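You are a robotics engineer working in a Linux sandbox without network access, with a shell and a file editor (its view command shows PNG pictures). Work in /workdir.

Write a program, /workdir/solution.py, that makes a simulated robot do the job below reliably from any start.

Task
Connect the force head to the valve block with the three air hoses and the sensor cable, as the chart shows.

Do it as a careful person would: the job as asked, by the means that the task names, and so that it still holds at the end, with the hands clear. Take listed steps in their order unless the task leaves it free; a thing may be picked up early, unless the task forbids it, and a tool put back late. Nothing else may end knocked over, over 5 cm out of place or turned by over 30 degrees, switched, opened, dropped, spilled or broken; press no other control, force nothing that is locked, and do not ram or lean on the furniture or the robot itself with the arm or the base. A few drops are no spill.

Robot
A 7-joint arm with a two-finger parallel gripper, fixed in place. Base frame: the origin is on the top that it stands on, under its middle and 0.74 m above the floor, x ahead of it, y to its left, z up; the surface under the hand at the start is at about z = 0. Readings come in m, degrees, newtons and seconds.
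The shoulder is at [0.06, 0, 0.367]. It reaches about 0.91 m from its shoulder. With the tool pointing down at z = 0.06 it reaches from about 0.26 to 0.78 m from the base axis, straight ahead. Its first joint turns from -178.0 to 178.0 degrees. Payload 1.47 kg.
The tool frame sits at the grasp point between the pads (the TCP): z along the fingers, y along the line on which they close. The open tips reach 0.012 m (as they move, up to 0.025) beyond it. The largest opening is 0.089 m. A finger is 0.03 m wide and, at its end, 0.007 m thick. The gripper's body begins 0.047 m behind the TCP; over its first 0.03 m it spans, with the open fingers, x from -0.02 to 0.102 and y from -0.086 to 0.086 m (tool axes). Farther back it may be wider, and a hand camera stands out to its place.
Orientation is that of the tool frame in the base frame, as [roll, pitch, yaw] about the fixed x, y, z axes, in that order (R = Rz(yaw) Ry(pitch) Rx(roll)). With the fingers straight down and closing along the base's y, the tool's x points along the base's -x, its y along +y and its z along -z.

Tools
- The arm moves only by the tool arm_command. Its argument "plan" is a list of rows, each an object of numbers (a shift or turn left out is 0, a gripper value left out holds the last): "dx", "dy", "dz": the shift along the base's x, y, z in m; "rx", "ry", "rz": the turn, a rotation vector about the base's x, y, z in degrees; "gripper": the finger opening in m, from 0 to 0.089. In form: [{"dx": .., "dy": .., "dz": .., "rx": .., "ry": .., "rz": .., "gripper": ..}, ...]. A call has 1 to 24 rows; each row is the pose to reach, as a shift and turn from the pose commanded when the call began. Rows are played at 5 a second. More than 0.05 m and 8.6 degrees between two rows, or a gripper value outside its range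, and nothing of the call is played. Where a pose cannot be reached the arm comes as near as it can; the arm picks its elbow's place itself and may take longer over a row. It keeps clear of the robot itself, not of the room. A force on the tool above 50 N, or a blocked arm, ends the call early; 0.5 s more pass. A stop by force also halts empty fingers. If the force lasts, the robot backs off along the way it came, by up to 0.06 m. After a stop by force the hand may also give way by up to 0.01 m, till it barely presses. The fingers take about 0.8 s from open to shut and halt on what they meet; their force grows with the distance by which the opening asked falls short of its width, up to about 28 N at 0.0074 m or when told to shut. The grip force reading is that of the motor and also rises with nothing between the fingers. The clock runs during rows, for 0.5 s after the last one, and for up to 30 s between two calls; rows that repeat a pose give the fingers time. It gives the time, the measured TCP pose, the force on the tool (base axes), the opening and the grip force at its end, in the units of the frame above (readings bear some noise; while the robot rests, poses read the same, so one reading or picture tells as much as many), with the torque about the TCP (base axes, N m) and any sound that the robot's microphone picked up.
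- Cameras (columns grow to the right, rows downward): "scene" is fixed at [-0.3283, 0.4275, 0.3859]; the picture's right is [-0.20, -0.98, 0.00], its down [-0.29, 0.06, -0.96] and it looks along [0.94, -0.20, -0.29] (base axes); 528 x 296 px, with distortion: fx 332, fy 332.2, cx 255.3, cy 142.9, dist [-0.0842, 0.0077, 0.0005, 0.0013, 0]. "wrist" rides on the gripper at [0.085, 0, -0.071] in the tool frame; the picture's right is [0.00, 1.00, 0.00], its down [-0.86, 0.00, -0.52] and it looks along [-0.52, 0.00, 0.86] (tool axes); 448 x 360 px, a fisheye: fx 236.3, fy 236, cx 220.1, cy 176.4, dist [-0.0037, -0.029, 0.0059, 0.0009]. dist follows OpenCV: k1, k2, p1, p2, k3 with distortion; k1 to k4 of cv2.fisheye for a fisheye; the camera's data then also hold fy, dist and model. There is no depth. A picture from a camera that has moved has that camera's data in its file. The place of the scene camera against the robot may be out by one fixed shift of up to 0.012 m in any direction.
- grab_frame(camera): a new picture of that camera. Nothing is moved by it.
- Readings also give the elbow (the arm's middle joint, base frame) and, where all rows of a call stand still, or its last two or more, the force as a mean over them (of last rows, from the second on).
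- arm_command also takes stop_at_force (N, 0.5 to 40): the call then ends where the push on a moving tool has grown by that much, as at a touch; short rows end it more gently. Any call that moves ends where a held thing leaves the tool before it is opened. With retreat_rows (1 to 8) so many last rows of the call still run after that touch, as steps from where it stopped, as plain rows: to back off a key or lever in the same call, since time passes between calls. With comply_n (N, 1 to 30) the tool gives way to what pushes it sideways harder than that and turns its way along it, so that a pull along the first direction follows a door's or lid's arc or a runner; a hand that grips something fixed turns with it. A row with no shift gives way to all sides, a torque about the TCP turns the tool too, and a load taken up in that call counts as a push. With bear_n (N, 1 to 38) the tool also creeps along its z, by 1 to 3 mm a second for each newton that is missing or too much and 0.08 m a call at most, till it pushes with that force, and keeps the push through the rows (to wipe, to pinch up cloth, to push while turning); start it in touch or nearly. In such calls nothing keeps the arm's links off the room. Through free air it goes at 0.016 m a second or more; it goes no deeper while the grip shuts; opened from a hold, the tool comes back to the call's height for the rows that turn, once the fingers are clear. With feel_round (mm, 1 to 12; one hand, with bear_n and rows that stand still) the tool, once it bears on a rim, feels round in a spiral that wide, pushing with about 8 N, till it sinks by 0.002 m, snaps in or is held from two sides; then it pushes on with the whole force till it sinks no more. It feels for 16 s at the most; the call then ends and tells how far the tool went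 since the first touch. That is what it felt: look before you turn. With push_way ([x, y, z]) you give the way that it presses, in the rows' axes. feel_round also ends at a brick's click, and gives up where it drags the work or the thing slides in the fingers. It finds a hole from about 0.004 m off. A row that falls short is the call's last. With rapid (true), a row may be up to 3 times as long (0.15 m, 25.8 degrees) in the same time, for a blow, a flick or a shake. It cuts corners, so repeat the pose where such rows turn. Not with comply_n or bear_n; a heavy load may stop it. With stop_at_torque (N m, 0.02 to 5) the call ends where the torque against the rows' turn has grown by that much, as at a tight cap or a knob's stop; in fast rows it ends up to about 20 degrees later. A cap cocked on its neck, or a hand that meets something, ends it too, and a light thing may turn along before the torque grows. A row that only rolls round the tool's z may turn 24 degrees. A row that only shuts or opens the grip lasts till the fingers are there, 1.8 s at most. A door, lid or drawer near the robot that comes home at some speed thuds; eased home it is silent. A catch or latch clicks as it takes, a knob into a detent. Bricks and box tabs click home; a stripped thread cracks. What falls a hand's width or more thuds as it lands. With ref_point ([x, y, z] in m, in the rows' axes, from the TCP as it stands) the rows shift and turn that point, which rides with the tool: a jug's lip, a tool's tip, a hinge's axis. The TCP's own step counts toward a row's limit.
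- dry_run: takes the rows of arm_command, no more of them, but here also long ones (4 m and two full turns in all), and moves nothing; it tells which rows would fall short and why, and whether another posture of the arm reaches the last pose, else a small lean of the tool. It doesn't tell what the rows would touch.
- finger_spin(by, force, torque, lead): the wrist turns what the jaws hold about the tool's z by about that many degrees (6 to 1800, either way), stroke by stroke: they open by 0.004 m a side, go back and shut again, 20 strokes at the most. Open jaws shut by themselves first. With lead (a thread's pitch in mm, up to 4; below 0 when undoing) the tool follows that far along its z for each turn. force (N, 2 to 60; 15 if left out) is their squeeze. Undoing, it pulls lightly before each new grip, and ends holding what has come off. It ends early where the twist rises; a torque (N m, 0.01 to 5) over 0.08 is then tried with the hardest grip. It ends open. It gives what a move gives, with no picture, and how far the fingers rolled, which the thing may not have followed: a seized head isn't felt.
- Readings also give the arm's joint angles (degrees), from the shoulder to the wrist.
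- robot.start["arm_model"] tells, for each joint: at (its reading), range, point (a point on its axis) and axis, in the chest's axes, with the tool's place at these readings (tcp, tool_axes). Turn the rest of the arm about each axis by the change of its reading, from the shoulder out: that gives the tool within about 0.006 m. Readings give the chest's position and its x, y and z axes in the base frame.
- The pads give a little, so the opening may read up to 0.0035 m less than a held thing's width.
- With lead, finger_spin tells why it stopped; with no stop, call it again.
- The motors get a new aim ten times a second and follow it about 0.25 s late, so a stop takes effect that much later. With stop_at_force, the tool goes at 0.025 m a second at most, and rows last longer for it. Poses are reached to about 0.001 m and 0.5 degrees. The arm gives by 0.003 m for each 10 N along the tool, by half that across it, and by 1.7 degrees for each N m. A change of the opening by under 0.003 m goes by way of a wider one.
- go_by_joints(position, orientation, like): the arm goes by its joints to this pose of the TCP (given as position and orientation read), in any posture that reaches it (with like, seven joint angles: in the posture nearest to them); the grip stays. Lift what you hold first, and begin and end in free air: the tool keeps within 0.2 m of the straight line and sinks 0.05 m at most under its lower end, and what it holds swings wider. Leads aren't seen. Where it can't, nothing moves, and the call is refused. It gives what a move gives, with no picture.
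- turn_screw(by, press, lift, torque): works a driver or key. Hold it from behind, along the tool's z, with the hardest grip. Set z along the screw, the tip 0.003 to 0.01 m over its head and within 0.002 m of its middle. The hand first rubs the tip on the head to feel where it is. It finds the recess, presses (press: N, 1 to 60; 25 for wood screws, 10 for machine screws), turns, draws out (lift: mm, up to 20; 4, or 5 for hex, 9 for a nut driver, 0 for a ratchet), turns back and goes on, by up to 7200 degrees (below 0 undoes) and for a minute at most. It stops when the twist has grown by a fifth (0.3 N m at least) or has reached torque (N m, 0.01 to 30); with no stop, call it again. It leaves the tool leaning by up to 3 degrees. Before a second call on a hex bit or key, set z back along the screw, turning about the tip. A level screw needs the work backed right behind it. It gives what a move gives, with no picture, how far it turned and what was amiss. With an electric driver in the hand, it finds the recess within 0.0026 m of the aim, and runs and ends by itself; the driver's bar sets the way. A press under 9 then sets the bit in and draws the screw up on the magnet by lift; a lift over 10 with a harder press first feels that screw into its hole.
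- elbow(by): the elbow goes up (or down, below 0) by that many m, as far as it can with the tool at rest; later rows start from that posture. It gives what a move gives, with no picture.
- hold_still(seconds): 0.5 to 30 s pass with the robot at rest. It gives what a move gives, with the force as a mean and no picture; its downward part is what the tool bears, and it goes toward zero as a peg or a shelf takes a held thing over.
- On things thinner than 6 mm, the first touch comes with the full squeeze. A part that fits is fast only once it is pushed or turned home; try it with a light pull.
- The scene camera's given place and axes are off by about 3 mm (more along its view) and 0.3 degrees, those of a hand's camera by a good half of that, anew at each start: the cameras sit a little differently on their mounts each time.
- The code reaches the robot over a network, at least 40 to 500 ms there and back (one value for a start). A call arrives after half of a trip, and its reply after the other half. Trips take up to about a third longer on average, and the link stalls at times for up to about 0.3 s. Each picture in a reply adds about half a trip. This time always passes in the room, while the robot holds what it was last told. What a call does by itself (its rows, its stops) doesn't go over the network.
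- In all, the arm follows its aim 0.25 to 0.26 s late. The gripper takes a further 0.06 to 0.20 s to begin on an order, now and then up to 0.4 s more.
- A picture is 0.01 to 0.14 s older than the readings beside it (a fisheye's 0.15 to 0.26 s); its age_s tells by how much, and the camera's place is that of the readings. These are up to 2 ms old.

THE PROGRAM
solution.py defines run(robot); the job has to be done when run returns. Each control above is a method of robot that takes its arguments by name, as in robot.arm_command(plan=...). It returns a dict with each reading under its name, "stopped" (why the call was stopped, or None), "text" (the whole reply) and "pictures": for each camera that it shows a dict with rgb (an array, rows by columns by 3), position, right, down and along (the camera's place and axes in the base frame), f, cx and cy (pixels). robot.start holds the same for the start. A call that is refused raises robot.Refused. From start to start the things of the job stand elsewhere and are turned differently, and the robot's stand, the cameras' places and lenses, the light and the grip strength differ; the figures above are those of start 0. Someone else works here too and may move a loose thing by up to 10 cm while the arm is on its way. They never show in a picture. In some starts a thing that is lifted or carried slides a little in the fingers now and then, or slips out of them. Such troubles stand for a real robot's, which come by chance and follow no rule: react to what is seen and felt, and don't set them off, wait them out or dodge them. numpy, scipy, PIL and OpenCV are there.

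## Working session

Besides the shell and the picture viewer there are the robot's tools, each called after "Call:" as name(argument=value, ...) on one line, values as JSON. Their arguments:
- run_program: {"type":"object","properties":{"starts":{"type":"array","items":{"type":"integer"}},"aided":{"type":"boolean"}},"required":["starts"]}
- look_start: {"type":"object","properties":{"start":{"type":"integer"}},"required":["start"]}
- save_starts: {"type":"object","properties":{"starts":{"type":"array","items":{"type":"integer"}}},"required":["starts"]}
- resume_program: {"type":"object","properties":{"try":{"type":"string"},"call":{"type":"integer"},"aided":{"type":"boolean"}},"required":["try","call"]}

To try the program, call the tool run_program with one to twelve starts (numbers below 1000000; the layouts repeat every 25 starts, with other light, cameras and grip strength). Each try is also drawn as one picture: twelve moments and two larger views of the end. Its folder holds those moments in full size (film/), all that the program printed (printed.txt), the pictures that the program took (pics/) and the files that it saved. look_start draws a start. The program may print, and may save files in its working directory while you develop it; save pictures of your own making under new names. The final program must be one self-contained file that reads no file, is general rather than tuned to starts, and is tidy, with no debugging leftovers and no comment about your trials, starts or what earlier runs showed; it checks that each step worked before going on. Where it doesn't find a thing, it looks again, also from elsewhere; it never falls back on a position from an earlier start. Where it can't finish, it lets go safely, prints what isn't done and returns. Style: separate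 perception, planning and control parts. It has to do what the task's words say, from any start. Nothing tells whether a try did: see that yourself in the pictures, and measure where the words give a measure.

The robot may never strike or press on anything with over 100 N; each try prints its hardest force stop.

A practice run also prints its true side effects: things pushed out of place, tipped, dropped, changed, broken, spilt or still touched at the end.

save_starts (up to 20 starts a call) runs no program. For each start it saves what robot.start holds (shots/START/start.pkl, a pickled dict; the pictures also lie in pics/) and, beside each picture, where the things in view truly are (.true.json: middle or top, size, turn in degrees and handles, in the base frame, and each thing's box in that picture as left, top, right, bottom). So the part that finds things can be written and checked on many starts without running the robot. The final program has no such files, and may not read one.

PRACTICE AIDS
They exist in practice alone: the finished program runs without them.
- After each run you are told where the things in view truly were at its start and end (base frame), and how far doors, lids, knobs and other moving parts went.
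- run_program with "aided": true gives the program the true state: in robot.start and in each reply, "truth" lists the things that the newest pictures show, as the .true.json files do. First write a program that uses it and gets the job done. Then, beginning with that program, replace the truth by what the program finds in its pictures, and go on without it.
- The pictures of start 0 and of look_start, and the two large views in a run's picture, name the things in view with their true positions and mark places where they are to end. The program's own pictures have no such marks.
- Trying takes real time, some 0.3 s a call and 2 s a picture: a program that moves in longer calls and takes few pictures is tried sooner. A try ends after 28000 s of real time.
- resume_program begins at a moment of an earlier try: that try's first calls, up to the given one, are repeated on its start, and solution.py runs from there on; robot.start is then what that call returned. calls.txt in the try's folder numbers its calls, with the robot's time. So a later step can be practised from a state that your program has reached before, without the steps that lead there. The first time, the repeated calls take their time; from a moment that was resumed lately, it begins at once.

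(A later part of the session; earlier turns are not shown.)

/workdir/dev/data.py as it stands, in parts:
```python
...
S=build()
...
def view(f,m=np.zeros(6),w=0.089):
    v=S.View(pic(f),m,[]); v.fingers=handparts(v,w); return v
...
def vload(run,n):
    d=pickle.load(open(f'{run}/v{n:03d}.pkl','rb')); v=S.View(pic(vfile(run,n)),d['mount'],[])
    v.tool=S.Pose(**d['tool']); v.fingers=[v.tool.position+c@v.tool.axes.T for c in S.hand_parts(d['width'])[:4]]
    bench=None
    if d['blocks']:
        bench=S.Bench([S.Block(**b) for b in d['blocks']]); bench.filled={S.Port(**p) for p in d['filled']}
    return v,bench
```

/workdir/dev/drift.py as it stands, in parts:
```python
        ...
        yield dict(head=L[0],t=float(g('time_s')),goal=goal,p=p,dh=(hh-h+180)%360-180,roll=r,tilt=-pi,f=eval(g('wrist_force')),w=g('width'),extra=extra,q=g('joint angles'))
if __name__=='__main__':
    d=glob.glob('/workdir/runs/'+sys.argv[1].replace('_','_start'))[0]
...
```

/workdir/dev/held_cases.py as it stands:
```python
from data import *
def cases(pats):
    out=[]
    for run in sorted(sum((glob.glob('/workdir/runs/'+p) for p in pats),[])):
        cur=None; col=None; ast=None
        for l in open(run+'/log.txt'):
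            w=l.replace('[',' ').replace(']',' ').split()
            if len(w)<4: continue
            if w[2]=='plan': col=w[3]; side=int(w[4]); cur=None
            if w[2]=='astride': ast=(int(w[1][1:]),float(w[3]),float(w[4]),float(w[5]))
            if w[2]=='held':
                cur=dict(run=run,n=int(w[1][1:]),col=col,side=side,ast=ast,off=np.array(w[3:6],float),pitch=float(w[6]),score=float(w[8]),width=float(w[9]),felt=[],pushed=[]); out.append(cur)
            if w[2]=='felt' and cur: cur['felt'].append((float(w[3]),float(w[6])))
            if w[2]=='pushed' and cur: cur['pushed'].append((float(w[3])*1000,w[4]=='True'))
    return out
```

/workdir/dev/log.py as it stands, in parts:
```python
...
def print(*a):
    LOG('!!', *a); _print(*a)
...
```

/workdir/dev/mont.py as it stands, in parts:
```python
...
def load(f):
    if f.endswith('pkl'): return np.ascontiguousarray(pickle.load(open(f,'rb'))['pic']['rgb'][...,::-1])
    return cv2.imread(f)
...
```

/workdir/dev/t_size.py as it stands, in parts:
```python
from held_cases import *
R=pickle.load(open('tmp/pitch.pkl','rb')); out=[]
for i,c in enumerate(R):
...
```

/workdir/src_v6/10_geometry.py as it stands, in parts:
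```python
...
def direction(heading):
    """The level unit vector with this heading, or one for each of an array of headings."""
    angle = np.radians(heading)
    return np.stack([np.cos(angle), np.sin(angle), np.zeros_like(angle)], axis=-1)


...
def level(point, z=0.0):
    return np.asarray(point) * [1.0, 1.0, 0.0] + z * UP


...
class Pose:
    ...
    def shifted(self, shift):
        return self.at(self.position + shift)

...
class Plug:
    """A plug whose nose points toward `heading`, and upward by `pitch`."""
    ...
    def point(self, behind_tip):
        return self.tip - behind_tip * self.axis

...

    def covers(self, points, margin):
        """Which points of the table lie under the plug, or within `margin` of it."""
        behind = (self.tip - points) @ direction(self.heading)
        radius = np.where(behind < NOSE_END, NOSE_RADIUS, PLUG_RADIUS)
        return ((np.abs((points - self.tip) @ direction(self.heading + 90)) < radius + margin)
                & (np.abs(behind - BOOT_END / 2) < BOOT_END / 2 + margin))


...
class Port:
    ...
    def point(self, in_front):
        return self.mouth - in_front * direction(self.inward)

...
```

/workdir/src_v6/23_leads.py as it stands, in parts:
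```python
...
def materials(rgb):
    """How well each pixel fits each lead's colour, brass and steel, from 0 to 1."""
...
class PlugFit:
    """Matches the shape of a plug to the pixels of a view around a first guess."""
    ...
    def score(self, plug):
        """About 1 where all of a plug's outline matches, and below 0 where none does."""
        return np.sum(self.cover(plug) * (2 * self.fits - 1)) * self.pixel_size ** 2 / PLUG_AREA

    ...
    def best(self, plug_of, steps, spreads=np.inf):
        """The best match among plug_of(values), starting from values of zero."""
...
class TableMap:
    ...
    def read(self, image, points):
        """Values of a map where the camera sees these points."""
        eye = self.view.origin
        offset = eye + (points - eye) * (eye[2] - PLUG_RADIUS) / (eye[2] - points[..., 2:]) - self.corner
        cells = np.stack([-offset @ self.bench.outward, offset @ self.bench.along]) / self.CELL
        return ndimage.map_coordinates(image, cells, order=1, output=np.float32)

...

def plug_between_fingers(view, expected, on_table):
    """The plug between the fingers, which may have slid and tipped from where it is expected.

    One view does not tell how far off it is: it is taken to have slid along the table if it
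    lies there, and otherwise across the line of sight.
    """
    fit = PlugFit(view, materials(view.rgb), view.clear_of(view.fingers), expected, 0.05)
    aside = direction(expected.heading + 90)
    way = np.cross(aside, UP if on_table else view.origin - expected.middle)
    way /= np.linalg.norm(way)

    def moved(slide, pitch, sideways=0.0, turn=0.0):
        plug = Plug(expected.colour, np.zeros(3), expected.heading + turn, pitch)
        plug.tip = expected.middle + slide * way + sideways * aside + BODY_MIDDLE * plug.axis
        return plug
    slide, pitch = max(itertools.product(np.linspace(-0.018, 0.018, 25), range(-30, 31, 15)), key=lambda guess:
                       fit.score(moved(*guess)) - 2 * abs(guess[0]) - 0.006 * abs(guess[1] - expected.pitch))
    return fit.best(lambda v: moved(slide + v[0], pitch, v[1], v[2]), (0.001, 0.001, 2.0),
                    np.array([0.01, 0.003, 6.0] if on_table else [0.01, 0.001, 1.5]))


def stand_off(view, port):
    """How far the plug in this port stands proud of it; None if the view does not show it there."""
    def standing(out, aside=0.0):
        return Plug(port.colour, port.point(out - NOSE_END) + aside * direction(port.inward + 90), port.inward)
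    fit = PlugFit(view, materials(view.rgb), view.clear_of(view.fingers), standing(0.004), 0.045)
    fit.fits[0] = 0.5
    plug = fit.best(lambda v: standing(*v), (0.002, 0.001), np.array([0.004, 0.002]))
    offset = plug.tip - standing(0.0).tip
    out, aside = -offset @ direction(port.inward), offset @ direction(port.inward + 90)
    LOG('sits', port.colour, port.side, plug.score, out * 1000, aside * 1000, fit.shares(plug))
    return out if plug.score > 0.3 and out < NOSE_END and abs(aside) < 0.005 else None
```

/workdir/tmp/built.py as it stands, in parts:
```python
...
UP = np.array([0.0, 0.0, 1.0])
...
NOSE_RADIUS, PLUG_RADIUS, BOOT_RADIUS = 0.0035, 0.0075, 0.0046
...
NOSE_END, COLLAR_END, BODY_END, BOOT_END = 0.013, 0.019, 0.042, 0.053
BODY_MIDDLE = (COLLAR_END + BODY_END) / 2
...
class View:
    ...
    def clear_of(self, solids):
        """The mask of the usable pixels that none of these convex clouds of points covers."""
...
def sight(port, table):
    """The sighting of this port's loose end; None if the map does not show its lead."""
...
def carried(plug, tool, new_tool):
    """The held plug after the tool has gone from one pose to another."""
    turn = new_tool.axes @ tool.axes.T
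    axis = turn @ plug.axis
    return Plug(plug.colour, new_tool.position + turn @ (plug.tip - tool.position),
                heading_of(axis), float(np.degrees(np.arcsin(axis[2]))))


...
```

```bash
cd /workdir; python - <<'E'
import re
p='src/23_leads.py'; s=open(p).read()
a=s.index('def plug_between_fingers'); b=s.index('def stand_off')
s=s[:a]+'''def plug_between_fingers(view, expected, on_table):
    """The plug between the fingers, which may have slid and tipped from where it is expected.

    One view does not tell how far off it is: it is taken to touch the table if it lies
    there, and otherwise to have slid across the line of sight.  The tipping of a black plug
    hardly shows between the dark fingers.
    """
    fit = PlugFit(view, materials(view.rgb), view.clear_of(view.fingers), expected, 0.05)
    aside = direction(expected.heading + 90)
    way = np.cross(aside, UP if on_table else view.origin - expected.middle)
    way /= np.linalg.norm(way)
    shifts = list(itertools.product(np.linspace(-0.018, 0.018, 13), (-0.004, 0.0, 0.004) if on_table else (0.0,)))
    spreads = np.array([0.01, 0.003, 6.0] if on_table else [0.01, 0.001, 1.5])

    def moved(pitch, slide, sideways, turn=0.0):
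        plug = Plug(expected.colour, np.zeros(3), expected.heading + turn, pitch)
        plug.tip = expected.middle + slide * way + sideways * aside + BODY_MIDDLE * plug.axis
        return plug.resting() if on_table else plug

    def fitted(pitch):
        start = max(shifts, key=lambda shift: fit.score(moved(pitch, *shift)) - 2 * abs(shift[0]))
        return fit.best(lambda v: moved(pitch, *(v[:2] + start), v[2]), (0.001, 0.001, 2.0), spreads)
    doubt = 0.006 if expected.colour == "black" else 0.0025
    return max(map(fitted, (-36, -28, -21, -15, -10, -5, 0, 5, 10, 15, 21, 28, 36, 45)),
               key=lambda plug: plug.score - doubt * abs(plug.pitch - expected.pitch))


'''+s[b:]
open(p,'w').write(s)
p='src/10_geometry.py'; s=open(p).read()
s=s.replace('''    def covers(self, points, margin):''','''    def resting(self):
        """The same plug, raised or lowered till it touches the table."""
        lowest = min(self.point(station)[2] - radius * np.cos(np.radians(self.pitch)) for station, radius in
                     ((0.0, NOSE_RADIUS), (NOSE_END, PLUG_RADIUS), (BODY_END, PLUG_RADIUS)))
        return replace(self, tip=self.tip - lowest * UP)

    def covers(self, points, margin):''')
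open(p,'w').write(s)
E
cat > dev/t_hand.py <<'E'
from held_cases import *
from dataclasses import replace
from multiprocessing import Pool
R=pickle.load(open('tmp/pitch.pkl','rb'))
def one(c):
    va,_=vload(c['run'],c['ast'][0]); ta=va.tool; ahead=S.direction(ta.heading)
    e0=S.Plug(c['col'],S.level(ta.fingertips,S.PLUG_RADIUS)+S.GRIP_STATION*ahead,ta.heading)
    a=S.plug_between_fingers(va,e0,True); pa=a if a.score>=0.1 else e0
    slide=(pa.middle-e0.middle)@ahead
    held=S.Plug(c['col'],np.zeros(3),ta.heading,pa.pitch); held=replace(held,tip=e0.middle+slide*ahead+S.BODY_MIDDLE*held.axis).resting()
    # what the old program did
    o=S.Plug(c['col'],np.zeros(3),ta.heading,c['ast'][2]); old=c['ast'][1]/1000+S.BODY_MIDDLE*(1-np.cos(np.radians(o.pitch)))
    if c['ast'][3]<0.1: old=0; o.pitch=0
    o.tip=e0.middle+old*ahead+S.BODY_MIDDLE*o.axis
    tg=ta.shifted(old*ahead) if abs(old)>0.002 else ta
    v,b=vload(c['run'],c['n']); exp=S.carried(held,tg,v.tool)
    p=S.plug_between_fingers(v,exp,False)
    oldtip=S.carried(o,tg,v.tool).tip+c['off']/1000
    d=p.tip-oldtip
    c.update(aslide=slide*1e3,apitch=a.pitch,ascore=a.score,hp=p.pitch,hs=p.score,dd=d@S.direction(v.tool.heading)*1e3,dz=d[2]*1e3)
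    return c
if __name__=='__main__':
    R=Pool(2).map(one,R); pickle.dump(R,open('tmp/hand.pkl','wb'))
E
time OMP_NUM_THREADS=1 python dev/t_hand.py; cat > tmp/p.py <<'E'
import pickle,numpy as np
R=pickle.load(open('/workdir/tmp/hand.pkl','rb'))
for c in R:
    odd=len(c['felt'])>1 or not c['pushed'][-1][1]
    if odd or abs(c['dz'])>1.2 or abs(c['dd'])>1.5 or c['hp'] or c['apitch']:
        print(c['run'][-12:].replace('start',''),c['n'],c['col'][:3],'ODD' if odd else '   ','t%.0f'%c['tilt'],'| ast %.1f->%.1f p%d s%.2f'%(c['ast'][1],c['aslide'],c['apitch'],c['ascore']),'| held p%d s%.2f dd %.1f dz %.1f |'%(c['hp'],c['hs'],c['dd'],c['dz']),' '.join('%.1f@%.1f'%f for f in c['felt'][:1]+c['felt'][1:][-1:]),c['pushed'][-1][1])
E
python tmp/p.py
```

```text
020_301 19 red     t0 | ast 2.3->0.4 p-5 s0.47 | held p-5 s0.45 dd -2.1 dz -1.1 | 12.6@0.4 True
020_301 23 blu     t-0 | ast 1.7->-0.3 p-5 s0.60 | held p-5 s0.55 dd -2.1 dz -1.2 | 11.4@0.2 True
020_301 27 bla     t-0 | ast 0.7->-3.8 p10 s0.88 | held p10 s0.65 dd -4.4 dz 7.7 | 8.4@0.5 True
020_301 39 bla     t-1 | ast 2.6->0.4 p5 s0.89 | held p5 s0.74 dd -2.1 dz 3.9 | 9.6@0.1 True
020_301 43 blu     t0 | ast 2.8->0.8 p-5 s0.65 | held p-5 s0.50 dd -2.1 dz -1.2 | 10.5@0.1 True
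020_302 17 yel ODD t-0 | ast 1.9->1.9 p0 s0.55 | held p0 s0.48 dd -0.4 dz -0.4 | 2.4@0.4 10.5@0.5 True
020_302 21 red     t0 | ast 1.6->-0.4 p-5 s0.48 | held p-5 s0.43 dd -2.6 dz -1.7 | 11.5@0.5 True
020_302 25 blu     t-0 | ast 1.9->0.1 p-5 s0.57 | held p-5 s0.52 dd -2.4 dz -1.6 | 10.0@1.1 True
020_302 29 bla     t0 | ast 0.5->-3.9 p10 s0.87 | held p10 s0.71 dd -4.8 dz 7.3 | 8.7@0.9 True
020_302 37 bla ODD t-0 | ast 2.9->-1.3 p10 s0.92 | held p10 s0.76 dd -4.5 dz 7.3 | 1.3@0.7 10.6@-1.1 True
020_302 47 blu     t7 | ast 1.9->0.0 p-5 s0.52 | held p-5 s0.44 dd -2.2 dz -1.6 | 11.6@1.4 True
020_303 15 yel     t0 | ast 1.2->-1.2 p-5 s0.54 | held p-5 s0.52 dd -2.4 dz -1.1 | 11.7@-0.1 True
020_303 19 red     t-0 | ast 1.8->0.1 p-5 s0.55 | held p-5 s0.55 dd -1.9 dz -1.2 | 11.0@-1.8 True
020_303 23 blu     t-0 | ast 1.5->-0.4 p-5 s0.62 | held p-5 s0.61 dd -2.0 dz -1.2 | 12.9@-0.1 True
020_303 38 red ODD t20 | ast -10.6->-13.7 p-5 s0.51 | held p0 s0.44 dd -11.3 dz 6.1 | 11.0@-0.7 False
020_303 47 bla ODD t0 | ast 3.2->-1.2 p10 s0.91 | held p10 s0.69 dd -4.8 dz 7.2 | -0.2@0.1 9.7@0.7 True
020_304 15 red     t-0 | ast 1.5->-0.2 p-5 s0.48 | held p-5 s0.51 dd -1.9 dz -1.2 | 11.5@-0.5 True
020_304 21 yel ODD t-0 | ast 1.9->2.0 p0 s0.50 | held p0 s0.58 dd -0.1 dz -0.1 | 2.0@0.6 10.5@-3.5 True
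020_304 29 bla ODD t0 | ast 0.8->-9.5 p5 s0.80 | held p5 s0.56 dd -6.4 dz 7.0 | 3.8@2.6 False
020_304 37 blu     t-0 | ast 1.0->-0.9 p-5 s0.61 | held p-5 s0.60 dd -2.0 dz -1.1 | 11.7@-0.7 True
020_304 64 bla     t0 | ast 1.6->-0.8 p5 s0.90 | held p5 s0.76 dd -2.6 dz 3.3 | 8.9@0.8 True
020_305 23 blu     t-0 | ast 1.6->-0.5 p-5 s0.60 | held p-5 s0.60 dd -2.2 dz -1.2 | 12.6@-0.1 True
020_305 28 red     t-0 | ast 1.5->-0.3 p-5 s0.53 | held p-5 s0.52 dd -2.4 dz -1.6 | 13.1@-0.6 True
020_305 32 bla     t-0 | ast -2.9->-7.1 p10 s0.98 | held p10 s0.68 dd -4.9 dz 7.0 | 9.7@0.2 True
020_305 43 red     t-0 | ast 2.2->0.3 p-5 s0.59 | held p-5 s0.44 dd -1.9 dz -1.0 | 10.7@0.6 True
020_305 51 bla     t-0 | ast 1.6->-3.1 p10 s0.93 | held p10 s0.73 dd -4.6 dz 7.7 | 7.7@1.1 True
020_306 18 bla     t-0 | ast -0.2->-1.8 p5 s0.87 | held p5 s0.71 dd -1.9 dz 3.4 | 8.3@-0.6 True
020_306 22 red     t-0 | ast 0.5->-1.1 p-5 s0.41 | held p-5 s0.49 dd -2.5 dz -1.9 | 10.2@-0.6 True
020_306 26 blu     t-0 | ast 0.9->-0.7 p-5 s0.54 | held p-5 s0.56 dd -1.9 dz -1.3 | 11.0@-0.0 True
020_306 46 yel ODD t-0 | ast 2.2->2.3 p0 s0.49 | held p0 s0.55 dd -0.0 dz 0.0 | 0.2@-0.9 7.8@-3.4 True
020_306 53 red     t20 | ast -4.6->-8.9 p-5 s0.31 | held p-5 s0.29 dd -4.1 dz -0.7 | 12.8@-0.1 True
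020_306 66 bla     t0 | ast 1.9->-0.0 p5 s0.83 | held p5 s0.70 dd -1.9 dz 3.7 | 9.1@1.3 True
020_307 21 red     t0 | ast 2.3->0.2 p-5 s0.47 | held p-5 s0.55 dd -2.7 dz -1.9 | 11.9@0.0 True
020_307 25 blu ODD t0 | ast 1.4->-0.3 p-5 s0.57 | held p-5 s0.61 dd -1.8 dz -1.2 | 2.9@0.5 9.8@0.5 True
020_307 29 bla ODD t0 | ast -0.1->-2.2 p5 s0.91 | held p5 s0.69 dd -1.9 dz 3.8 | 0.1@1.1 8.1@1.2 True
020_307 39 red ODD t14 | ast 1.9->2.0 p0 s0.42 | held p0 s0.38 dd 0.1 dz -0.1 | 1.4@1.1 10.7@0.1 True
020_307 47 bla     t-0 | ast 1.7->-3.0 p10 s0.92 | held p10 s0.71 dd -4.6 dz 7.8 | 8.8@0.6 True
020_312 15 yel ODD t-0 | ast -3.4->-5.5 p-5 s0.53 | held p0 s0.50 dd -1.2 dz 2.4 | -1.0@1.3 7.8@-1.4 True
020_312 19 red ODD t-0 | ast 0.5->-1.2 p-5 s0.47 | held p-5 s0.46 dd -2.1 dz -1.5 | -0.4@4.5 9.0@-0.2 True
020_312 25 blu     t-0 | ast 1.1->-0.7 p-5 s0.62 | held p-5 s0.58 dd -2.0 dz -1.1 | 10.9@0.8 True
020_312 29 bla ODD t-0 | ast 0.4->-1.8 p5 s0.89 | held p5 s0.70 dd -2.1 dz 3.7 | 7.2@1.0 10.0@0.1 True
020_312 44 red     t-0 | ast 4.0->4.0 p0 s0.54 | held p-5 s0.44 dd 0.6 dz -2.0 | 10.7@0.2 True
020_312 54 bla     t-0 | ast 0.9->-1.2 p5 s0.85 | held p5 s0.71 dd -2.4 dz 3.5 | 8.0@0.5 True
020_313 28 yel     t-1 | ast 0.9->-1.5 p-5 s0.58 | held p-5 s0.53 dd -2.5 dz -0.9 | 13.6@-0.6 True
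020_313 34 red     t-0 | ast 0.9->-0.9 p-5 s0.55 | held p-5 s0.54 dd -2.0 dz -1.3 | 11.1@-0.3 True
020_313 40 blu ODD t-0 | ast 0.5->0.5 p0 s0.62 | held p0 s0.67 dd -0.0 dz -0.0 | 1.7@-0.2 11.5@-2.5 True
020_314 22 yel     t0 | ast 0.9->-1.5 p-5 s0.54 | held p-5 s0.52 dd -2.5 dz -1.2 | 10.6@-0.1 True
020_314 26 red     t0 | ast 1.4->-0.5 p-5 s0.49 | held p-5 s0.52 dd -2.1 dz -1.3 | 10.6@0.2 True
020_314 30 blu     t-0 | ast 1.3->-0.4 p-5 s0.57 | held p-5 s0.59 dd -1.9 dz -1.2 | 11.9@-0.1 True
020_314 34 bla     t0 | ast 1.4->-2.7 p10 s0.93 | held p10 s0.67 dd -4.2 dz 7.6 | 9.0@0.7 True
020_314 46 bla     t0 | ast 1.3->-3.1 p10 s0.94 | held p10 s0.69 dd -4.4 dz 7.6 | 10.6@-0.1 True
020_314 50 blu     t0 | ast 1.4->-0.6 p-5 s0.69 | held p-5 s0.62 dd -2.1 dz -1.1 | 12.4@-0.3 True
020_316 15 yel     t-0 | ast 2.6->0.1 p-5 s0.50 | held p-5 s0.53 dd -3.3 dz -1.8 | 12.6@-0.7 True
020_316 19 red     t-0 | ast 1.8->-0.1 p-5 s0.51 | held p-5 s0.52 dd -2.2 dz -1.3 | 13.5@-0.4 True
020_316 23 blu     t0 | ast 1.4->-0.6 p-5 s0.58 | held p-5 s0.61 dd -2.2 dz -1.3 | 13.1@-1.0 True
020_316 27 bla     t0 | ast 0.8->-3.8 p10 s0.92 | held p10 s0.71 dd -4.6 dz 7.6 | 9.4@-0.2 True
020_316 39 bla     t0 | ast 1.7->-3.0 p10 s0.91 | held p10 s0.75 dd -4.7 dz 7.6 | 9.5@0.5 True
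020_316 43 blu     t0 | ast 2.2->0.1 p-5 s0.67 | held p-5 s0.58 dd -1.9 dz -0.8 | 11.2@0.2 True
020_317 22 red     t-0 | ast 1.7->-0.4 p-5 s0.44 | held p-5 s0.48 dd -2.0 dz -0.8 | 10.4@-0.6 True
020_317 26 bla     t0 | ast 1.3->-0.9 p5 s0.86 | held p5 s0.67 dd -2.3 dz 3.6 | 9.2@-0.1 True
020_317 36 blu ODD t-0 | ast 1.1->-0.9 p-5 s0.55 | held p0 s0.61 dd -1.9 dz 1.6 | 0.9@1.0 8.6@-2.7 True
020_317 40 blu     t7 | ast -0.3->-2.8 p-5 s0.54 | held p-5 s0.47 dd -2.8 dz -1.3 | 9.8@0.2 True
020_317 50 red     t14 | ast 1.3->-2.3 p-5 s0.37 | held p-5 s0.34 dd -3.8 dz -1.3 | 11.0@0.5 True
020_317 54 bla     t-0 | ast -0.4->-4.9 p10 s0.94 | held p10 s0.70 dd -5.2 dz 6.9 | 8.5@0.5 True
022_408 13 red ODD t-0 | ast 2.1->0.5 p-5 s0.52 | held p0 s0.60 dd -1.8 dz 1.4 | 2.5@-0.4 10.0@-3.1 True
022_408 22 yel     t-0 | ast 3.0->0.7 p-5 s0.56 | held p-5 s0.54 dd -1.9 dz -0.4 | 13.5@-1.0 True
022_408 30 blu     t-0 | ast 1.9->-0.0 p-5 s0.59 | held p-5 s0.61 dd -2.0 dz -1.1 | 14.0@-1.0 True
022_408 45 bla     t0 | ast 2.4->-2.4 p10 s0.92 | held p10 s0.69 dd -4.8 dz 7.6 | 9.7@0.3 True
022_408 49 red     t0 | ast 2.1->0.2 p-5 s0.58 | held p-5 s0.56 dd -1.9 dz -1.0 | 11.2@-0.5 True
022_408 53 blu     t0 | ast 1.4->-0.4 p-5 s0.68 | held p-5 s0.60 dd -2.0 dz -1.2 | 11.2@-0.2 True
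022_409 21 blu     t0 | ast 0.8->-1.2 p-5 s0.65 | held p-5 s0.59 dd -2.1 dz -1.2 | 13.3@-0.8 True
022_409 25 red     t-0 | ast 0.7->-1.4 p-5 s0.51 | held p-5 s0.54 dd -2.2 dz -1.1 | 13.4@-0.5 True
022_409 29 bla ODD t0 | ast 0.9->-3.4 p10 s0.93 | held p10 s0.68 dd -4.4 dz 7.6 | 12.4@-0.2 8.1@-0.3 True
022_409 37 bla ODD t-0 | ast 2.0->-2.2 p10 s0.93 | held p10 s0.72 dd -4.5 dz 7.1 | -0.5@-0.6 8.7@1.3 True
022_409 45 blu     t-0 | ast 3.9->2.2 p-5 s0.63 | held p-5 s0.54 dd -1.9 dz -1.2 | 10.1@1.6 True
022_410 34 red     t-0 | ast 1.3->-0.6 p-5 s0.47 | held p-5 s0.49 dd -2.3 dz -1.4 | 10.4@0.4 True
022_410 38 bla     t0 | ast 0.4->-1.7 p5 s0.88 | held p5 s0.68 dd -2.2 dz 3.7 | 8.9@1.0 True
022_410 48 bla     t0 | ast -0.2->-2.9 p5 s0.92 | held p5 s0.71 dd -2.5 dz 3.9 | 8.9@0.4 True
022_410 57 blu     t0 | ast 0.4->-1.6 p-5 s0.69 | held p-5 s0.61 dd -2.0 dz -1.1 | 11.1@-0.3 True
022_410 61 yel     t0 | ast 2.2->0.0 p-5 s0.56 | held p-5 s0.53 dd -2.3 dz -1.3 | 10.7@-0.1 True
022_411 17 bla ODD t-0 | ast -0.4->-5.2 p10 s0.95 | held p10 s0.63 dd -4.6 dz 7.8 | -0.8@-0.1 7.6@1.8 True
022_411 24 red     t0 | ast -0.1->-1.9 p-5 s0.48 | held p-5 s0.51 dd -1.9 dz -1.3 | 9.6@0.6 True
022_411 28 yel     t-0 | ast -0.1->-2.2 p-5 s0.54 | held p-5 s0.50 dd -2.0 dz -0.9 | 9.5@0.6 True
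022_411 32 blu     t1 | ast 1.2->-0.7 p-5 s0.53 | held p-5 s0.57 dd -2.1 dz -1.4 | 10.8@0.7 True
022_411 42 red     t15 | ast 3.0->-0.4 p-5 s0.37 | held p-5 s0.37 dd -3.6 dz -1.2 | 12.4@0.0 True
022_411 48 bla     t-0 | ast 1.0->-3.5 p10 s0.93 | held p10 s0.72 dd -4.3 dz 7.9 | 8.3@0.1 True
022_411 54 blu     t1 | ast 0.9->-0.8 p-5 s0.61 | held p-5 s0.59 dd -2.2 dz -1.8 | 10.7@-0.3 True
022_413 23 red     t0 | ast 0.9->-1.1 p-5 s0.48 | held p0 s0.53 dd -1.8 dz 1.7 | 9.5@-1.6 True
022_413 29 yel ODD t-0 | ast 3.4->-1.8 p-10 s0.48 | held p-10 s0.50 dd -5.1 dz -1.8 | 6.9@1.6 False
022_413 34 blu     t0 | ast 1.3->-0.5 p-5 s0.61 | held p-5 s0.61 dd -2.0 dz -1.3 | 11.5@-0.4 True
022_413 38 bla     t0 | ast 0.9->-3.3 p10 s0.94 | held p10 s0.71 dd -4.4 dz 7.1 | 9.9@-0.1 True
022_413 47 bla     t-0 | ast 3.2->-1.1 p10 s0.92 | held p10 s0.76 dd -4.5 dz 7.5 | 10.1@-1.3 True
022_413 57 blu     t7 | ast 3.5->1.4 p-5 s0.54 | held p-5 s0.52 dd -2.6 dz -1.5 | 11.5@0.6 True
022_415 17 red     t0 | ast 1.3->-0.6 p-5 s0.51 | held p-5 s0.45 dd -2.1 dz -1.3 | 10.4@0.9 True
022_415 23 yel     t-0 | ast 1.7->-0.7 p-5 s0.51 | held p-5 s0.47 dd -2.4 dz -1.1 | 11.6@0.7 True
022_415 27 blu     t-0 | ast 1.7->-0.3 p-5 s0.65 | held p-5 s0.53 dd -2.6 dz -1.7 | 10.6@0.7 True
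022_415 31 bla     t-0 | ast 1.2->-1.2 p5 s0.36 | held p5 s0.70 dd -1.5 dz 4.6 | 8.5@0.7 True
022_415 41 bla     t0 | ast 1.1->-1.2 p5 s0.89 | held p5 s0.72 dd -1.8 dz 4.3 | 10.3@-0.5 True
022_415 49 blu ODD t7 | ast 4.2->4.1 p0 s0.60 | held p0 s0.52 dd -0.1 dz -0.0 | 3.0@-2.4 12.5@-0.7 True
022_418 17 red     t-0 | ast 2.0->0.3 p-5 s0.48 | held p-5 s0.45 dd -2.0 dz -1.4 | 12.6@0.3 True
022_418 22 blu     t-0 | ast 2.4->0.6 p-5 s0.57 | held p-5 s0.56 dd -2.3 dz -1.5 | 10.5@0.5 True
022_418 42 bla     t-0 | ast 1.0->-3.1 p10 s0.92 | held p10 s0.64 dd -4.1 dz 7.6 | 7.9@0.6 True
022_418 48 bla     t-0 | ast 1.9->-0.4 p5 s0.89 | held p5 s0.72 dd -2.2 dz 3.8 | 11.3@-0.4 True
022_418 56 yel ODD t20 | ast -2.6->-2.1 p5 s0.50 | held p5 s0.40 dd 0.1 dz 3.1 | 3.5@-0.7 False
022_418 62 red     t-0 | ast 1.1->-0.8 p-5 s0.53 | held p-5 s0.45 dd -2.2 dz -1.4 | 11.7@-1.9 True
022_419 19 red     t1 | ast 0.8->-1.2 p-5 s0.48 | held p-5 s0.51 dd -2.1 dz -1.2 | 10.4@-0.4 True
022_419 25 blu     t0 | ast 0.9->-1.1 p-5 s0.58 | held p-5 s0.61 dd -2.2 dz -1.3 | 11.3@-0.8 True
022_419 29 bla     t-0 | ast 0.2->-2.2 p5 s0.89 | held p5 s0.70 dd -2.2 dz 4.0 | 9.9@0.7 True
022_419 37 bla     t-0 | ast -0.6->-3.2 p5 s0.90 | held p5 s0.72 dd -2.6 dz 3.8 | 10.3@-0.4 True
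022_419 48 blu ODD t7 | ast -6.9->-8.9 p-5 s0.58 | held p-5 s0.55 dd -2.2 dz -1.3 | 14.8@-2.1 False
022_419 54 red     t0 | ast 1.0->-1.1 p-5 s0.56 | held p-5 s0.52 dd -2.3 dz -1.2 | 10.4@-0.8 True
022_420 19 yel ODD t-0 | ast 1.2->1.1 p0 s0.54 | held p0 s0.58 dd 0.0 dz 0.1 | 1.3@-0.0 10.6@-2.7 True
022_420 23 red     t0 | ast 2.0->0.1 p-5 s0.51 | held p-5 s0.54 dd -2.3 dz -1.6 | 10.8@-0.8 True
022_420 30 bla ODD t-0 | ast 0.5->-3.6 p10 s0.94 | held p10 s0.74 dd -4.3 dz 7.4 | 1.3@-1.1 8.7@-1.4 True
022_420 36 blu     t0 | ast 1.4->-0.4 p-5 s0.61 | held p-5 s0.61 dd -2.0 dz -1.2 | 10.7@-0.9 True
022_420 53 bla     t-0 | ast -0.0->-4.0 p10 s0.95 | held p10 s0.74 dd -4.3 dz 7.3 | 9.6@0.2 True
022_420 60 blu     t-0 | ast 2.4->0.5 p-5 s0.67 | held p-5 s0.61 dd -1.8 dz -0.9 | 11.9@-0.4 True
022_421 21 red     t-0 | ast 1.4->-0.6 p-5 s0.49 | held p-5 s0.53 dd -2.0 dz -1.1 | 10.8@-0.2 True
022_421 25 blu     t-0 | ast 1.8->-0.1 p-5 s0.59 | held p-5 s0.61 dd -2.1 dz -1.3 | 10.8@-0.0 True
022_421 29 bla     t0 | ast -0.5->-5.0 p10 s0.94 | held p10 s0.69 dd -4.5 dz 7.5 | 3.2@0.6 True
022_421 43 bla     t0 | ast 1.6->-2.8 p10 s0.92 | held p10 s0.75 dd -4.6 dz 7.3 | 9.1@0.5 True
022_422 13 red ODD t0 | ast 0.9->-1.0 p-5 s0.44 | held p-5 s0.54 dd -2.0 dz -1.2 | 12.4@-0.4 14.1@-1.0 True
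022_422 17 yel     t0 | ast 1.1->-1.3 p-5 s0.49 | held p0 s0.56 dd -1.9 dz 1.9 | 10.9@-0.8 True
022_422 21 bla     t-0 | ast 0.1->-4.7 p10 s0.95 | held p10 s0.66 dd -4.7 dz 7.8 | 8.8@0.6 True
022_422 25 blu ODD t-0 | ast 0.6->-1.1 p-5 s0.52 | held p-5 s0.60 dd -1.8 dz -1.2 | 12.6@-0.1 14.6@-1.1 True
022_422 32 yel ODD t20 | ast 5.8->0.8 p-5 s0.29 | held p-5 s0.39 dd -5.6 dz -2.0 | 14.1@0.2 False
022_422 43 bla     t0 | ast 1.4->-0.8 p5 s0.84 | held p5 s0.73 dd -2.0 dz 3.9 | 8.8@0.8 True
022_422 47 blu     t-0 | ast 1.9->0.2 p-5 s0.52 | held p-5 s0.59 dd -1.8 dz -1.2 | 10.2@0.2 True
022_424 17 yel     t-0 | ast 1.6->-0.9 p-5 s0.53 | held p-5 s0.54 dd -2.5 dz -1.0 | 10.4@-0.2 True
022_424 21 red     t-0 | ast 1.7->-0.1 p-5 s0.51 | held p-5 s0.54 dd -1.9 dz -1.1 | 11.2@-0.3 True
022_424 27 bla     t-0 | ast 0.7->-1.3 p5 s0.89 | held p5 s0.71 dd -2.0 dz 3.8 | 8.0@0.8 True
022_424 31 blu     t-0 | ast 0.5->-1.2 p-5 s0.61 | held p-5 s0.60 dd -1.8 dz -1.2 | 10.0@0.0 True
022_424 47 bla     t0 | ast -0.6->-2.7 p5 s0.91 | held p5 s0.76 dd -2.0 dz 3.8 | 8.5@0.7 True
022_424 51 blu     t0 | ast 0.4->-1.5 p-5 s0.64 | held p-5 s0.59 dd -2.0 dz -1.2 | 10.1@0.6 True
024_500 15 red     t-0 | ast 1.1->-0.8 p-5 s0.45 | held p-5 s0.47 dd -2.1 dz -1.2 | 9.9@0.5 True
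024_500 19 yel     t-0 | ast 1.7->-0.6 p-5 s0.50 | held p-5 s0.52 dd -2.3 dz -1.0 | 10.7@0.8 True
024_500 23 blu     t0 | ast 1.1->-0.9 p-5 s0.58 | held p-5 s0.58 dd -2.1 dz -1.1 | 10.7@-0.0 True
024_500 27 bla     t-0 | ast -0.0->-4.9 p10 s0.95 | held p10 s0.69 dd -5.3 dz 7.2 | 7.9@-0.8 True
024_500 41 bla     t-0 | ast 1.9->-2.8 p10 s0.93 | held p10 s0.73 dd -4.9 dz 7.4 | 9.4@-1.0 True
024_500 45 blu     t-0 | ast 1.9->0.0 p-5 s0.62 | held p-5 s0.59 dd -2.1 dz -1.2 | 11.1@-0.8 True
024_501 16 yel     t1 | ast 1.4->-1.1 p-5 s0.52 | held p-5 s0.50 dd -2.7 dz -1.2 | 10.4@0.5 True
024_501 20 red     t-0 | ast 2.4->0.5 p-5 s0.49 | held p-5 s0.48 dd -2.0 dz -1.2 | 11.3@0.8 True
024_501 24 blu     t0 | ast 1.2->-0.6 p-5 s0.59 | held p-5 s0.60 dd -2.0 dz -1.2 | 10.0@0.4 True
024_501 28 bla     t-0 | ast 0.4->-4.1 p10 s0.92 | held p10 s0.69 dd -4.6 dz 7.6 | 7.9@0.9 True
024_501 40 bla     t-0 | ast 2.1->-2.7 p10 s0.91 | held p10 s0.69 dd -4.7 dz 7.8 | 9.4@0.6 True
024_501 44 blu     t0 | ast 3.0->0.8 p-5 s0.62 | held p-5 s0.56 dd -2.3 dz -1.2 | 10.6@-0.6 True
024_502 21 red     t-0 | ast 0.9->-0.8 p-5 s0.51 | held p-5 s0.52 dd -2.0 dz -1.3 | 10.9@0.7 True
024_502 25 bla     t1 | ast 1.1->-3.1 p10 s0.92 | held p10 s0.67 dd -4.4 dz 7.2 | 9.0@0.3 True
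024_502 29 blu     t0 | ast 1.7->-0.1 p-5 s0.59 | held p-5 s0.61 dd -2.0 dz -1.3 | 12.9@0.5 True
024_502 37 bla     t-0 | ast 3.0->0.8 p5 s0.88 | held p5 s0.75 dd -2.1 dz 3.9 | 10.3@-0.4 True
024_502 47 blu     t7 | ast 1.3->-3.0 p-10 s0.53 | held p-10 s0.43 dd -5.4 dz -3.1 | 5.3@-0.1 True
024_503 15 yel     t-0 | ast 1.3->-1.2 p-5 s0.50 | held p-5 s0.52 dd -2.4 dz -1.0 | 11.5@-0.2 True
024_503 19 red     t-0 | ast 1.0->-0.8 p-5 s0.45 | held p-5 s0.45 dd -2.0 dz -1.2 | 10.3@-0.1 True
024_503 23 blu     t-0 | ast 1.2->-0.7 p-5 s0.56 | held p-5 s0.56 dd -2.1 dz -1.2 | 10.5@-0.0 True
024_503 37 red ODD t20 | ast -10.7->-16.6 p-5 s0.41 | held p-5 s0.29 dd -13.7 dz 4.6 | 14.5@0.5 False
024_503 46 bla     t-0 | ast -0.1->-2.7 p5 s0.89 | held p5 s0.71 dd -2.4 dz 4.0 | 9.7@-0.1 True
024_503 50 blu     t7 | ast 2.3->-0.1 p-5 s0.54 | held p-5 s0.49 dd -2.8 dz -1.6 | 11.1@0.0 True
024_503 56 red     t7 | ast 2.6->0.1 p-5 s0.39 | held p-5 s0.42 dd -2.7 dz -1.2 | 11.3@0.1 True
024_504 33 red     t0 | ast 1.2->-0.6 p-5 s0.51 | held p-5 s0.50 dd -2.1 dz -1.3 | 10.3@-0.5 True
024_504 37 blu     t-1 | ast 1.5->-0.7 p-5 s0.48 | held p-5 s0.59 dd -2.2 dz -0.7 | 11.2@-0.3 True
024_504 41 bla     t0 | ast 0.3->-2.1 p5 s0.87 | held p5 s0.72 dd -2.2 dz 3.9 | 8.1@0.6 True
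024_504 55 blu     t-0 | ast 0.2->-1.8 p-5 s0.70 | held p-5 s0.61 dd -2.1 dz -1.1 | 10.4@-0.6 True
024_504 59 bla     t0 | ast 1.2->-1.0 p5 s0.88 | held p5 s0.74 dd -2.3 dz 3.7 | 7.9@0.3 True
024_505 19 red     t0 | ast 1.3->-0.5 p-5 s0.47 | held p-5 s0.49 dd -2.0 dz -1.2 | 12.5@-0.1 True
024_505 23 yel ODD t-0 | ast 1.7->1.7 p0 s0.50 | held p0 s0.56 dd -0.0 dz 0.0 | 1.5@0.3 10.9@-2.0 True
024_505 27 blu     t-1 | ast 1.3->-0.4 p-5 s0.56 | held p-5 s0.59 dd -2.0 dz -1.4 | 11.8@-0.7 True
024_505 31 bla     t-0 | ast 0.4->-3.7 p10 s0.93 | held p10 s0.66 dd -4.3 dz 7.4 | 8.7@0.8 True
024_505 35 yel ODD t7 | ast 4.3->4.4 p0 s0.48 | held p0 s0.46 dd -0.3 dz -0.5 | 0.8@1.8 9.8@0.8 True
024_505 43 bla     t0 | ast 1.0->-3.8 p10 s0.91 | held p10 s0.69 dd -4.6 dz 7.8 | 8.5@1.2 True
024_505 47 blu     t7 | ast 2.6->-0.1 p-5 s0.54 | held p-5 s0.51 dd -2.8 dz -1.2 | 10.2@0.4 True
024_506 15 yel ODD t0 | ast 1.4->1.5 p0 s0.57 | held p0 s0.38 dd -0.1 dz -0.2 | -3.9@0.3 11.9@-3.1 False
024_506 28 red     t0 | ast 2.0->0.0 p-5 s0.56 | held p-5 s0.52 dd -2.4 dz -1.5 | 12.5@-0.8 True
024_506 34 bla ODD t-0 | ast -3.0->-2.9 p0 s0.72 | held p0 s0.63 dd -0.2 dz -0.2 | 1.6@2.3 5.1@5.5 False
024_506 40 blu ODD t-0 | ast 2.0->0.1 p-5 s0.63 | held p0 s0.67 dd -2.9 dz 0.5 | 2.6@0.5 10.7@-3.4 True
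024_506 52 bla     t-0 | ast 2.6->0.6 p5 s0.87 | held p5 s0.70 dd -2.0 dz 3.8 | 9.7@0.6 True
024_508 13 red     t-0 | ast 1.8->-0.0 p-5 s0.49 | held p-5 s0.50 dd -2.0 dz -1.3 | 10.2@-0.2 True
024_508 23 yel ODD t1 | ast 6.2->-1.5 p-15 s0.46 | held p-15 s0.43 dd -8.1 dz -3.0 | 11.7@0.5 False
024_508 43 bla     t0 | ast 0.5->-4.2 p15 s1.00 | held p15 s0.64 dd -5.4 dz 10.8 | 8.0@-0.2 True
024_508 47 blu ODD t0 | ast 1.8->-0.0 p-5 s0.54 | held p-5 s0.59 dd -1.9 dz -1.2 | 10.1@-0.5 False
024_508 66 red     t0 | ast 1.8->-0.2 p-5 s0.54 | held p-5 s0.49 dd -2.1 dz -1.1 | 10.6@0.4 True
024_508 70 bla     t0 | ast 1.2->-3.0 p10 s0.93 | held p10 s0.71 dd -4.2 dz 7.6 | 8.2@0.9 True
024_508 74 blu     t0 | ast -0.4->-2.3 p-5 s0.61 | held p-5 s0.53 dd -2.1 dz -1.2 | 9.1@0.5 True
024_511 26 red     t0 | ast 1.0->-0.9 p-5 s0.55 | held p0 s0.55 dd -1.8 dz 1.7 | 10.8@-1.7 True
024_511 30 blu     t-0 | ast 1.0->-0.7 p-5 s0.62 | held p-5 s0.60 dd -1.9 dz -1.2 | 10.6@-0.1 True
024_511 34 bla     t-0 | ast 0.2->-1.6 p5 s0.92 | held p5 s0.70 dd -2.0 dz 3.6 | 6.9@-0.3 True
024_511 42 red     t0 | ast 1.4->-0.6 p-5 s0.56 | held p-5 s0.52 dd -2.2 dz -1.3 | 8.8@-1.1 True
024_511 51 bla     t-0 | ast 0.4->-1.5 p5 s0.87 | held p5 s0.67 dd -1.9 dz 3.8 | 7.9@1.3 True
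024_511 55 blu     t0 | ast 0.5->-1.5 p-5 s0.69 | held p0 s0.61 dd -1.8 dz 1.7 | 8.7@-1.0 True
024_513 17 red     t-0 | ast 1.0->-0.9 p-5 s0.52 | held p-5 s0.47 dd -2.2 dz -1.3 | 10.6@-1.3 True
024_513 23 yel ODD t-0 | ast 2.6->0.1 p-5 s0.51 | held p-5 s0.50 dd -3.3 dz -2.0 | 8.8@1.7 False
024_513 31 blu     t-0 | ast 1.3->-0.7 p-5 s0.58 | held p-5 s0.58 dd -2.0 dz -0.8 | 12.9@-0.3 True
024_513 37 bla     t0 | ast 0.5->-3.7 p10 s0.89 | held p10 s0.70 dd -4.4 dz 7.4 | 8.5@0.2 True
024_513 47 bla     t-0 | ast 3.7->-0.6 p10 s0.91 | held p10 s0.73 dd -4.6 dz 7.3 | 10.8@-0.7 True
024_513 55 blu ODD t0 | ast 4.4->0.9 p-10 s0.56 | held p-10 s0.52 dd -4.0 dz -2.4 | 11.6@0.6 False
024_518 20 red     t0 | ast 2.1->0.1 p-5 s0.49 | held p-5 s0.50 dd -2.1 dz -1.1 | 11.1@-0.9 True
024_518 25 blu     t0 | ast 1.2->-0.6 p-5 s0.58 | held p-5 s0.57 dd -2.0 dz -1.2 | 11.7@-0.7 True
024_518 39 bla     t-0 | ast -0.3->-2.2 p5 s0.86 | held p5 s0.69 dd -2.1 dz 3.6 | 11.1@0.1 True
024_518 45 bla     t0 | ast 0.6->-1.7 p5 s0.88 | held p5 s0.73 dd -2.5 dz 3.5 | 8.2@0.2 True
024_518 49 blu     t7 | ast 1.0->-1.8 p-5 s0.59 | held p-5 s0.52 dd -3.0 dz -1.3 | 10.7@0.6 True
024_518 57 red     t0 | ast 1.4->-0.7 p-5 s0.50 | held p-5 s0.52 dd -2.2 dz -1.2 | 9.9@-0.4 True
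024_523 15 red     t0 | ast 2.4->0.6 p-5 s0.47 | held p-5 s0.55 dd -2.5 dz -1.7 | 12.8@-1.5 True
024_523 19 yel     t-0 | ast 1.2->-1.2 p-5 s0.55 | held p-5 s0.56 dd -2.4 dz -1.1 | 12.2@-0.8 True
024_523 23 blu     t-0 | ast 0.5->-1.5 p-5 s0.58 | held p-5 s0.61 dd -1.8 dz -0.7 | 12.4@-0.7 True
024_523 27 bla     t-0 | ast 0.6->-4.1 p10 s0.95 | held p10 s0.69 dd -4.7 dz 7.6 | 11.2@-0.0 True
024_523 41 bla     t0 | ast 0.6->-3.5 p10 s0.95 | held p10 s0.72 dd -4.2 dz 7.4 | 8.9@0.9 True
024_523 45 blu     t-0 | ast -1.5->-3.4 p-5 s0.68 | held p-5 s0.62 dd -2.1 dz -1.2 | 10.7@-0.1 True
real	6m49.890s
user	13m19.661s
sys	0m8.369s
```

```bash
cd /workdir && ls && wc -l src/*.py && diff -r src src_v6 | head -150
```

```text
dev
pics
runs
shots
solution.py
src
src_v1
src_v2
src_v3
src_v4
src_v5
src_v6
start0
tmp
   44 src/00_head.py
  254 src/10_geometry.py
  100 src/20_view.py
  109 src/21_sockets.py
  113 src/22_chart.py
  283 src/23_leads.py
  418 src/30_planning.py
  133 src/40_arm.py
  325 src/50_job.py
 1779 total
diff -r src/10_geometry.py src_v6/10_geometry.py
101,106d100
<     def resting(self):
<         """The same plug, raised or lowered till it touches the table."""
<         lowest = min(self.point(station)[2] - radius * np.cos(np.radians(self.pitch)) for station, radius in
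<                      ((0.0, NOSE_RADIUS), (NOSE_END, PLUG_RADIUS), (BODY_END, PLUG_RADIUS)))
<         return replace(self, tip=self.tip - lowest * UP)
< 
diff -r src/23_leads.py src_v6/23_leads.py
249,251c249,250
<     One view does not tell how far off it is: it is taken to touch the table if it lies
<     there, and otherwise to have slid across the line of sight.  The tipping of a black plug
<     hardly shows between the dark fingers.
---
>     One view does not tell how far off it is: it is taken to have slid along the table if it
>     lies there, and otherwise across the line of sight.
257,258d255
<     shifts = list(itertools.product(np.linspace(-0.018, 0.018, 13), (-0.004, 0.0, 0.004) if on_table else (0.0,)))
<     spreads = np.array([0.01, 0.003, 6.0] if on_table else [0.01, 0.001, 1.5])
260c257
<     def moved(pitch, slide, sideways, turn=0.0):
---
>     def moved(slide, pitch, sideways=0.0, turn=0.0):
263,270c260,264
<         return plug.resting() if on_table else plug
< 
<     def fitted(pitch):
<         start = max(shifts, key=lambda shift: fit.score(moved(pitch, *shift)) - 2 * abs(shift[0]))
<         return fit.best(lambda v: moved(pitch, *(v[:2] + start), v[2]), (0.001, 0.001, 2.0), spreads)
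<     doubt = 0.006 if expected.colour == "black" else 0.0025
<     return max(map(fitted, (-36, -28, -21, -15, -10, -5, 0, 5, 10, 15, 21, 28, 36, 45)),
<                key=lambda plug: plug.score - doubt * abs(plug.pitch - expected.pitch))
---
>         return plug
>     slide, pitch = max(itertools.product(np.linspace(-0.018, 0.018, 25), range(-30, 31, 15)), key=lambda guess:
>                        fit.score(moved(*guess)) - 2 * abs(guess[0]) - 0.006 * abs(guess[1] - expected.pitch))
>     return fit.best(lambda v: moved(slide + v[0], pitch, v[1], v[2]), (0.001, 0.001, 2.0),
>                     np.array([0.01, 0.003, 6.0] if on_table else [0.01, 0.001, 1.5]))
```

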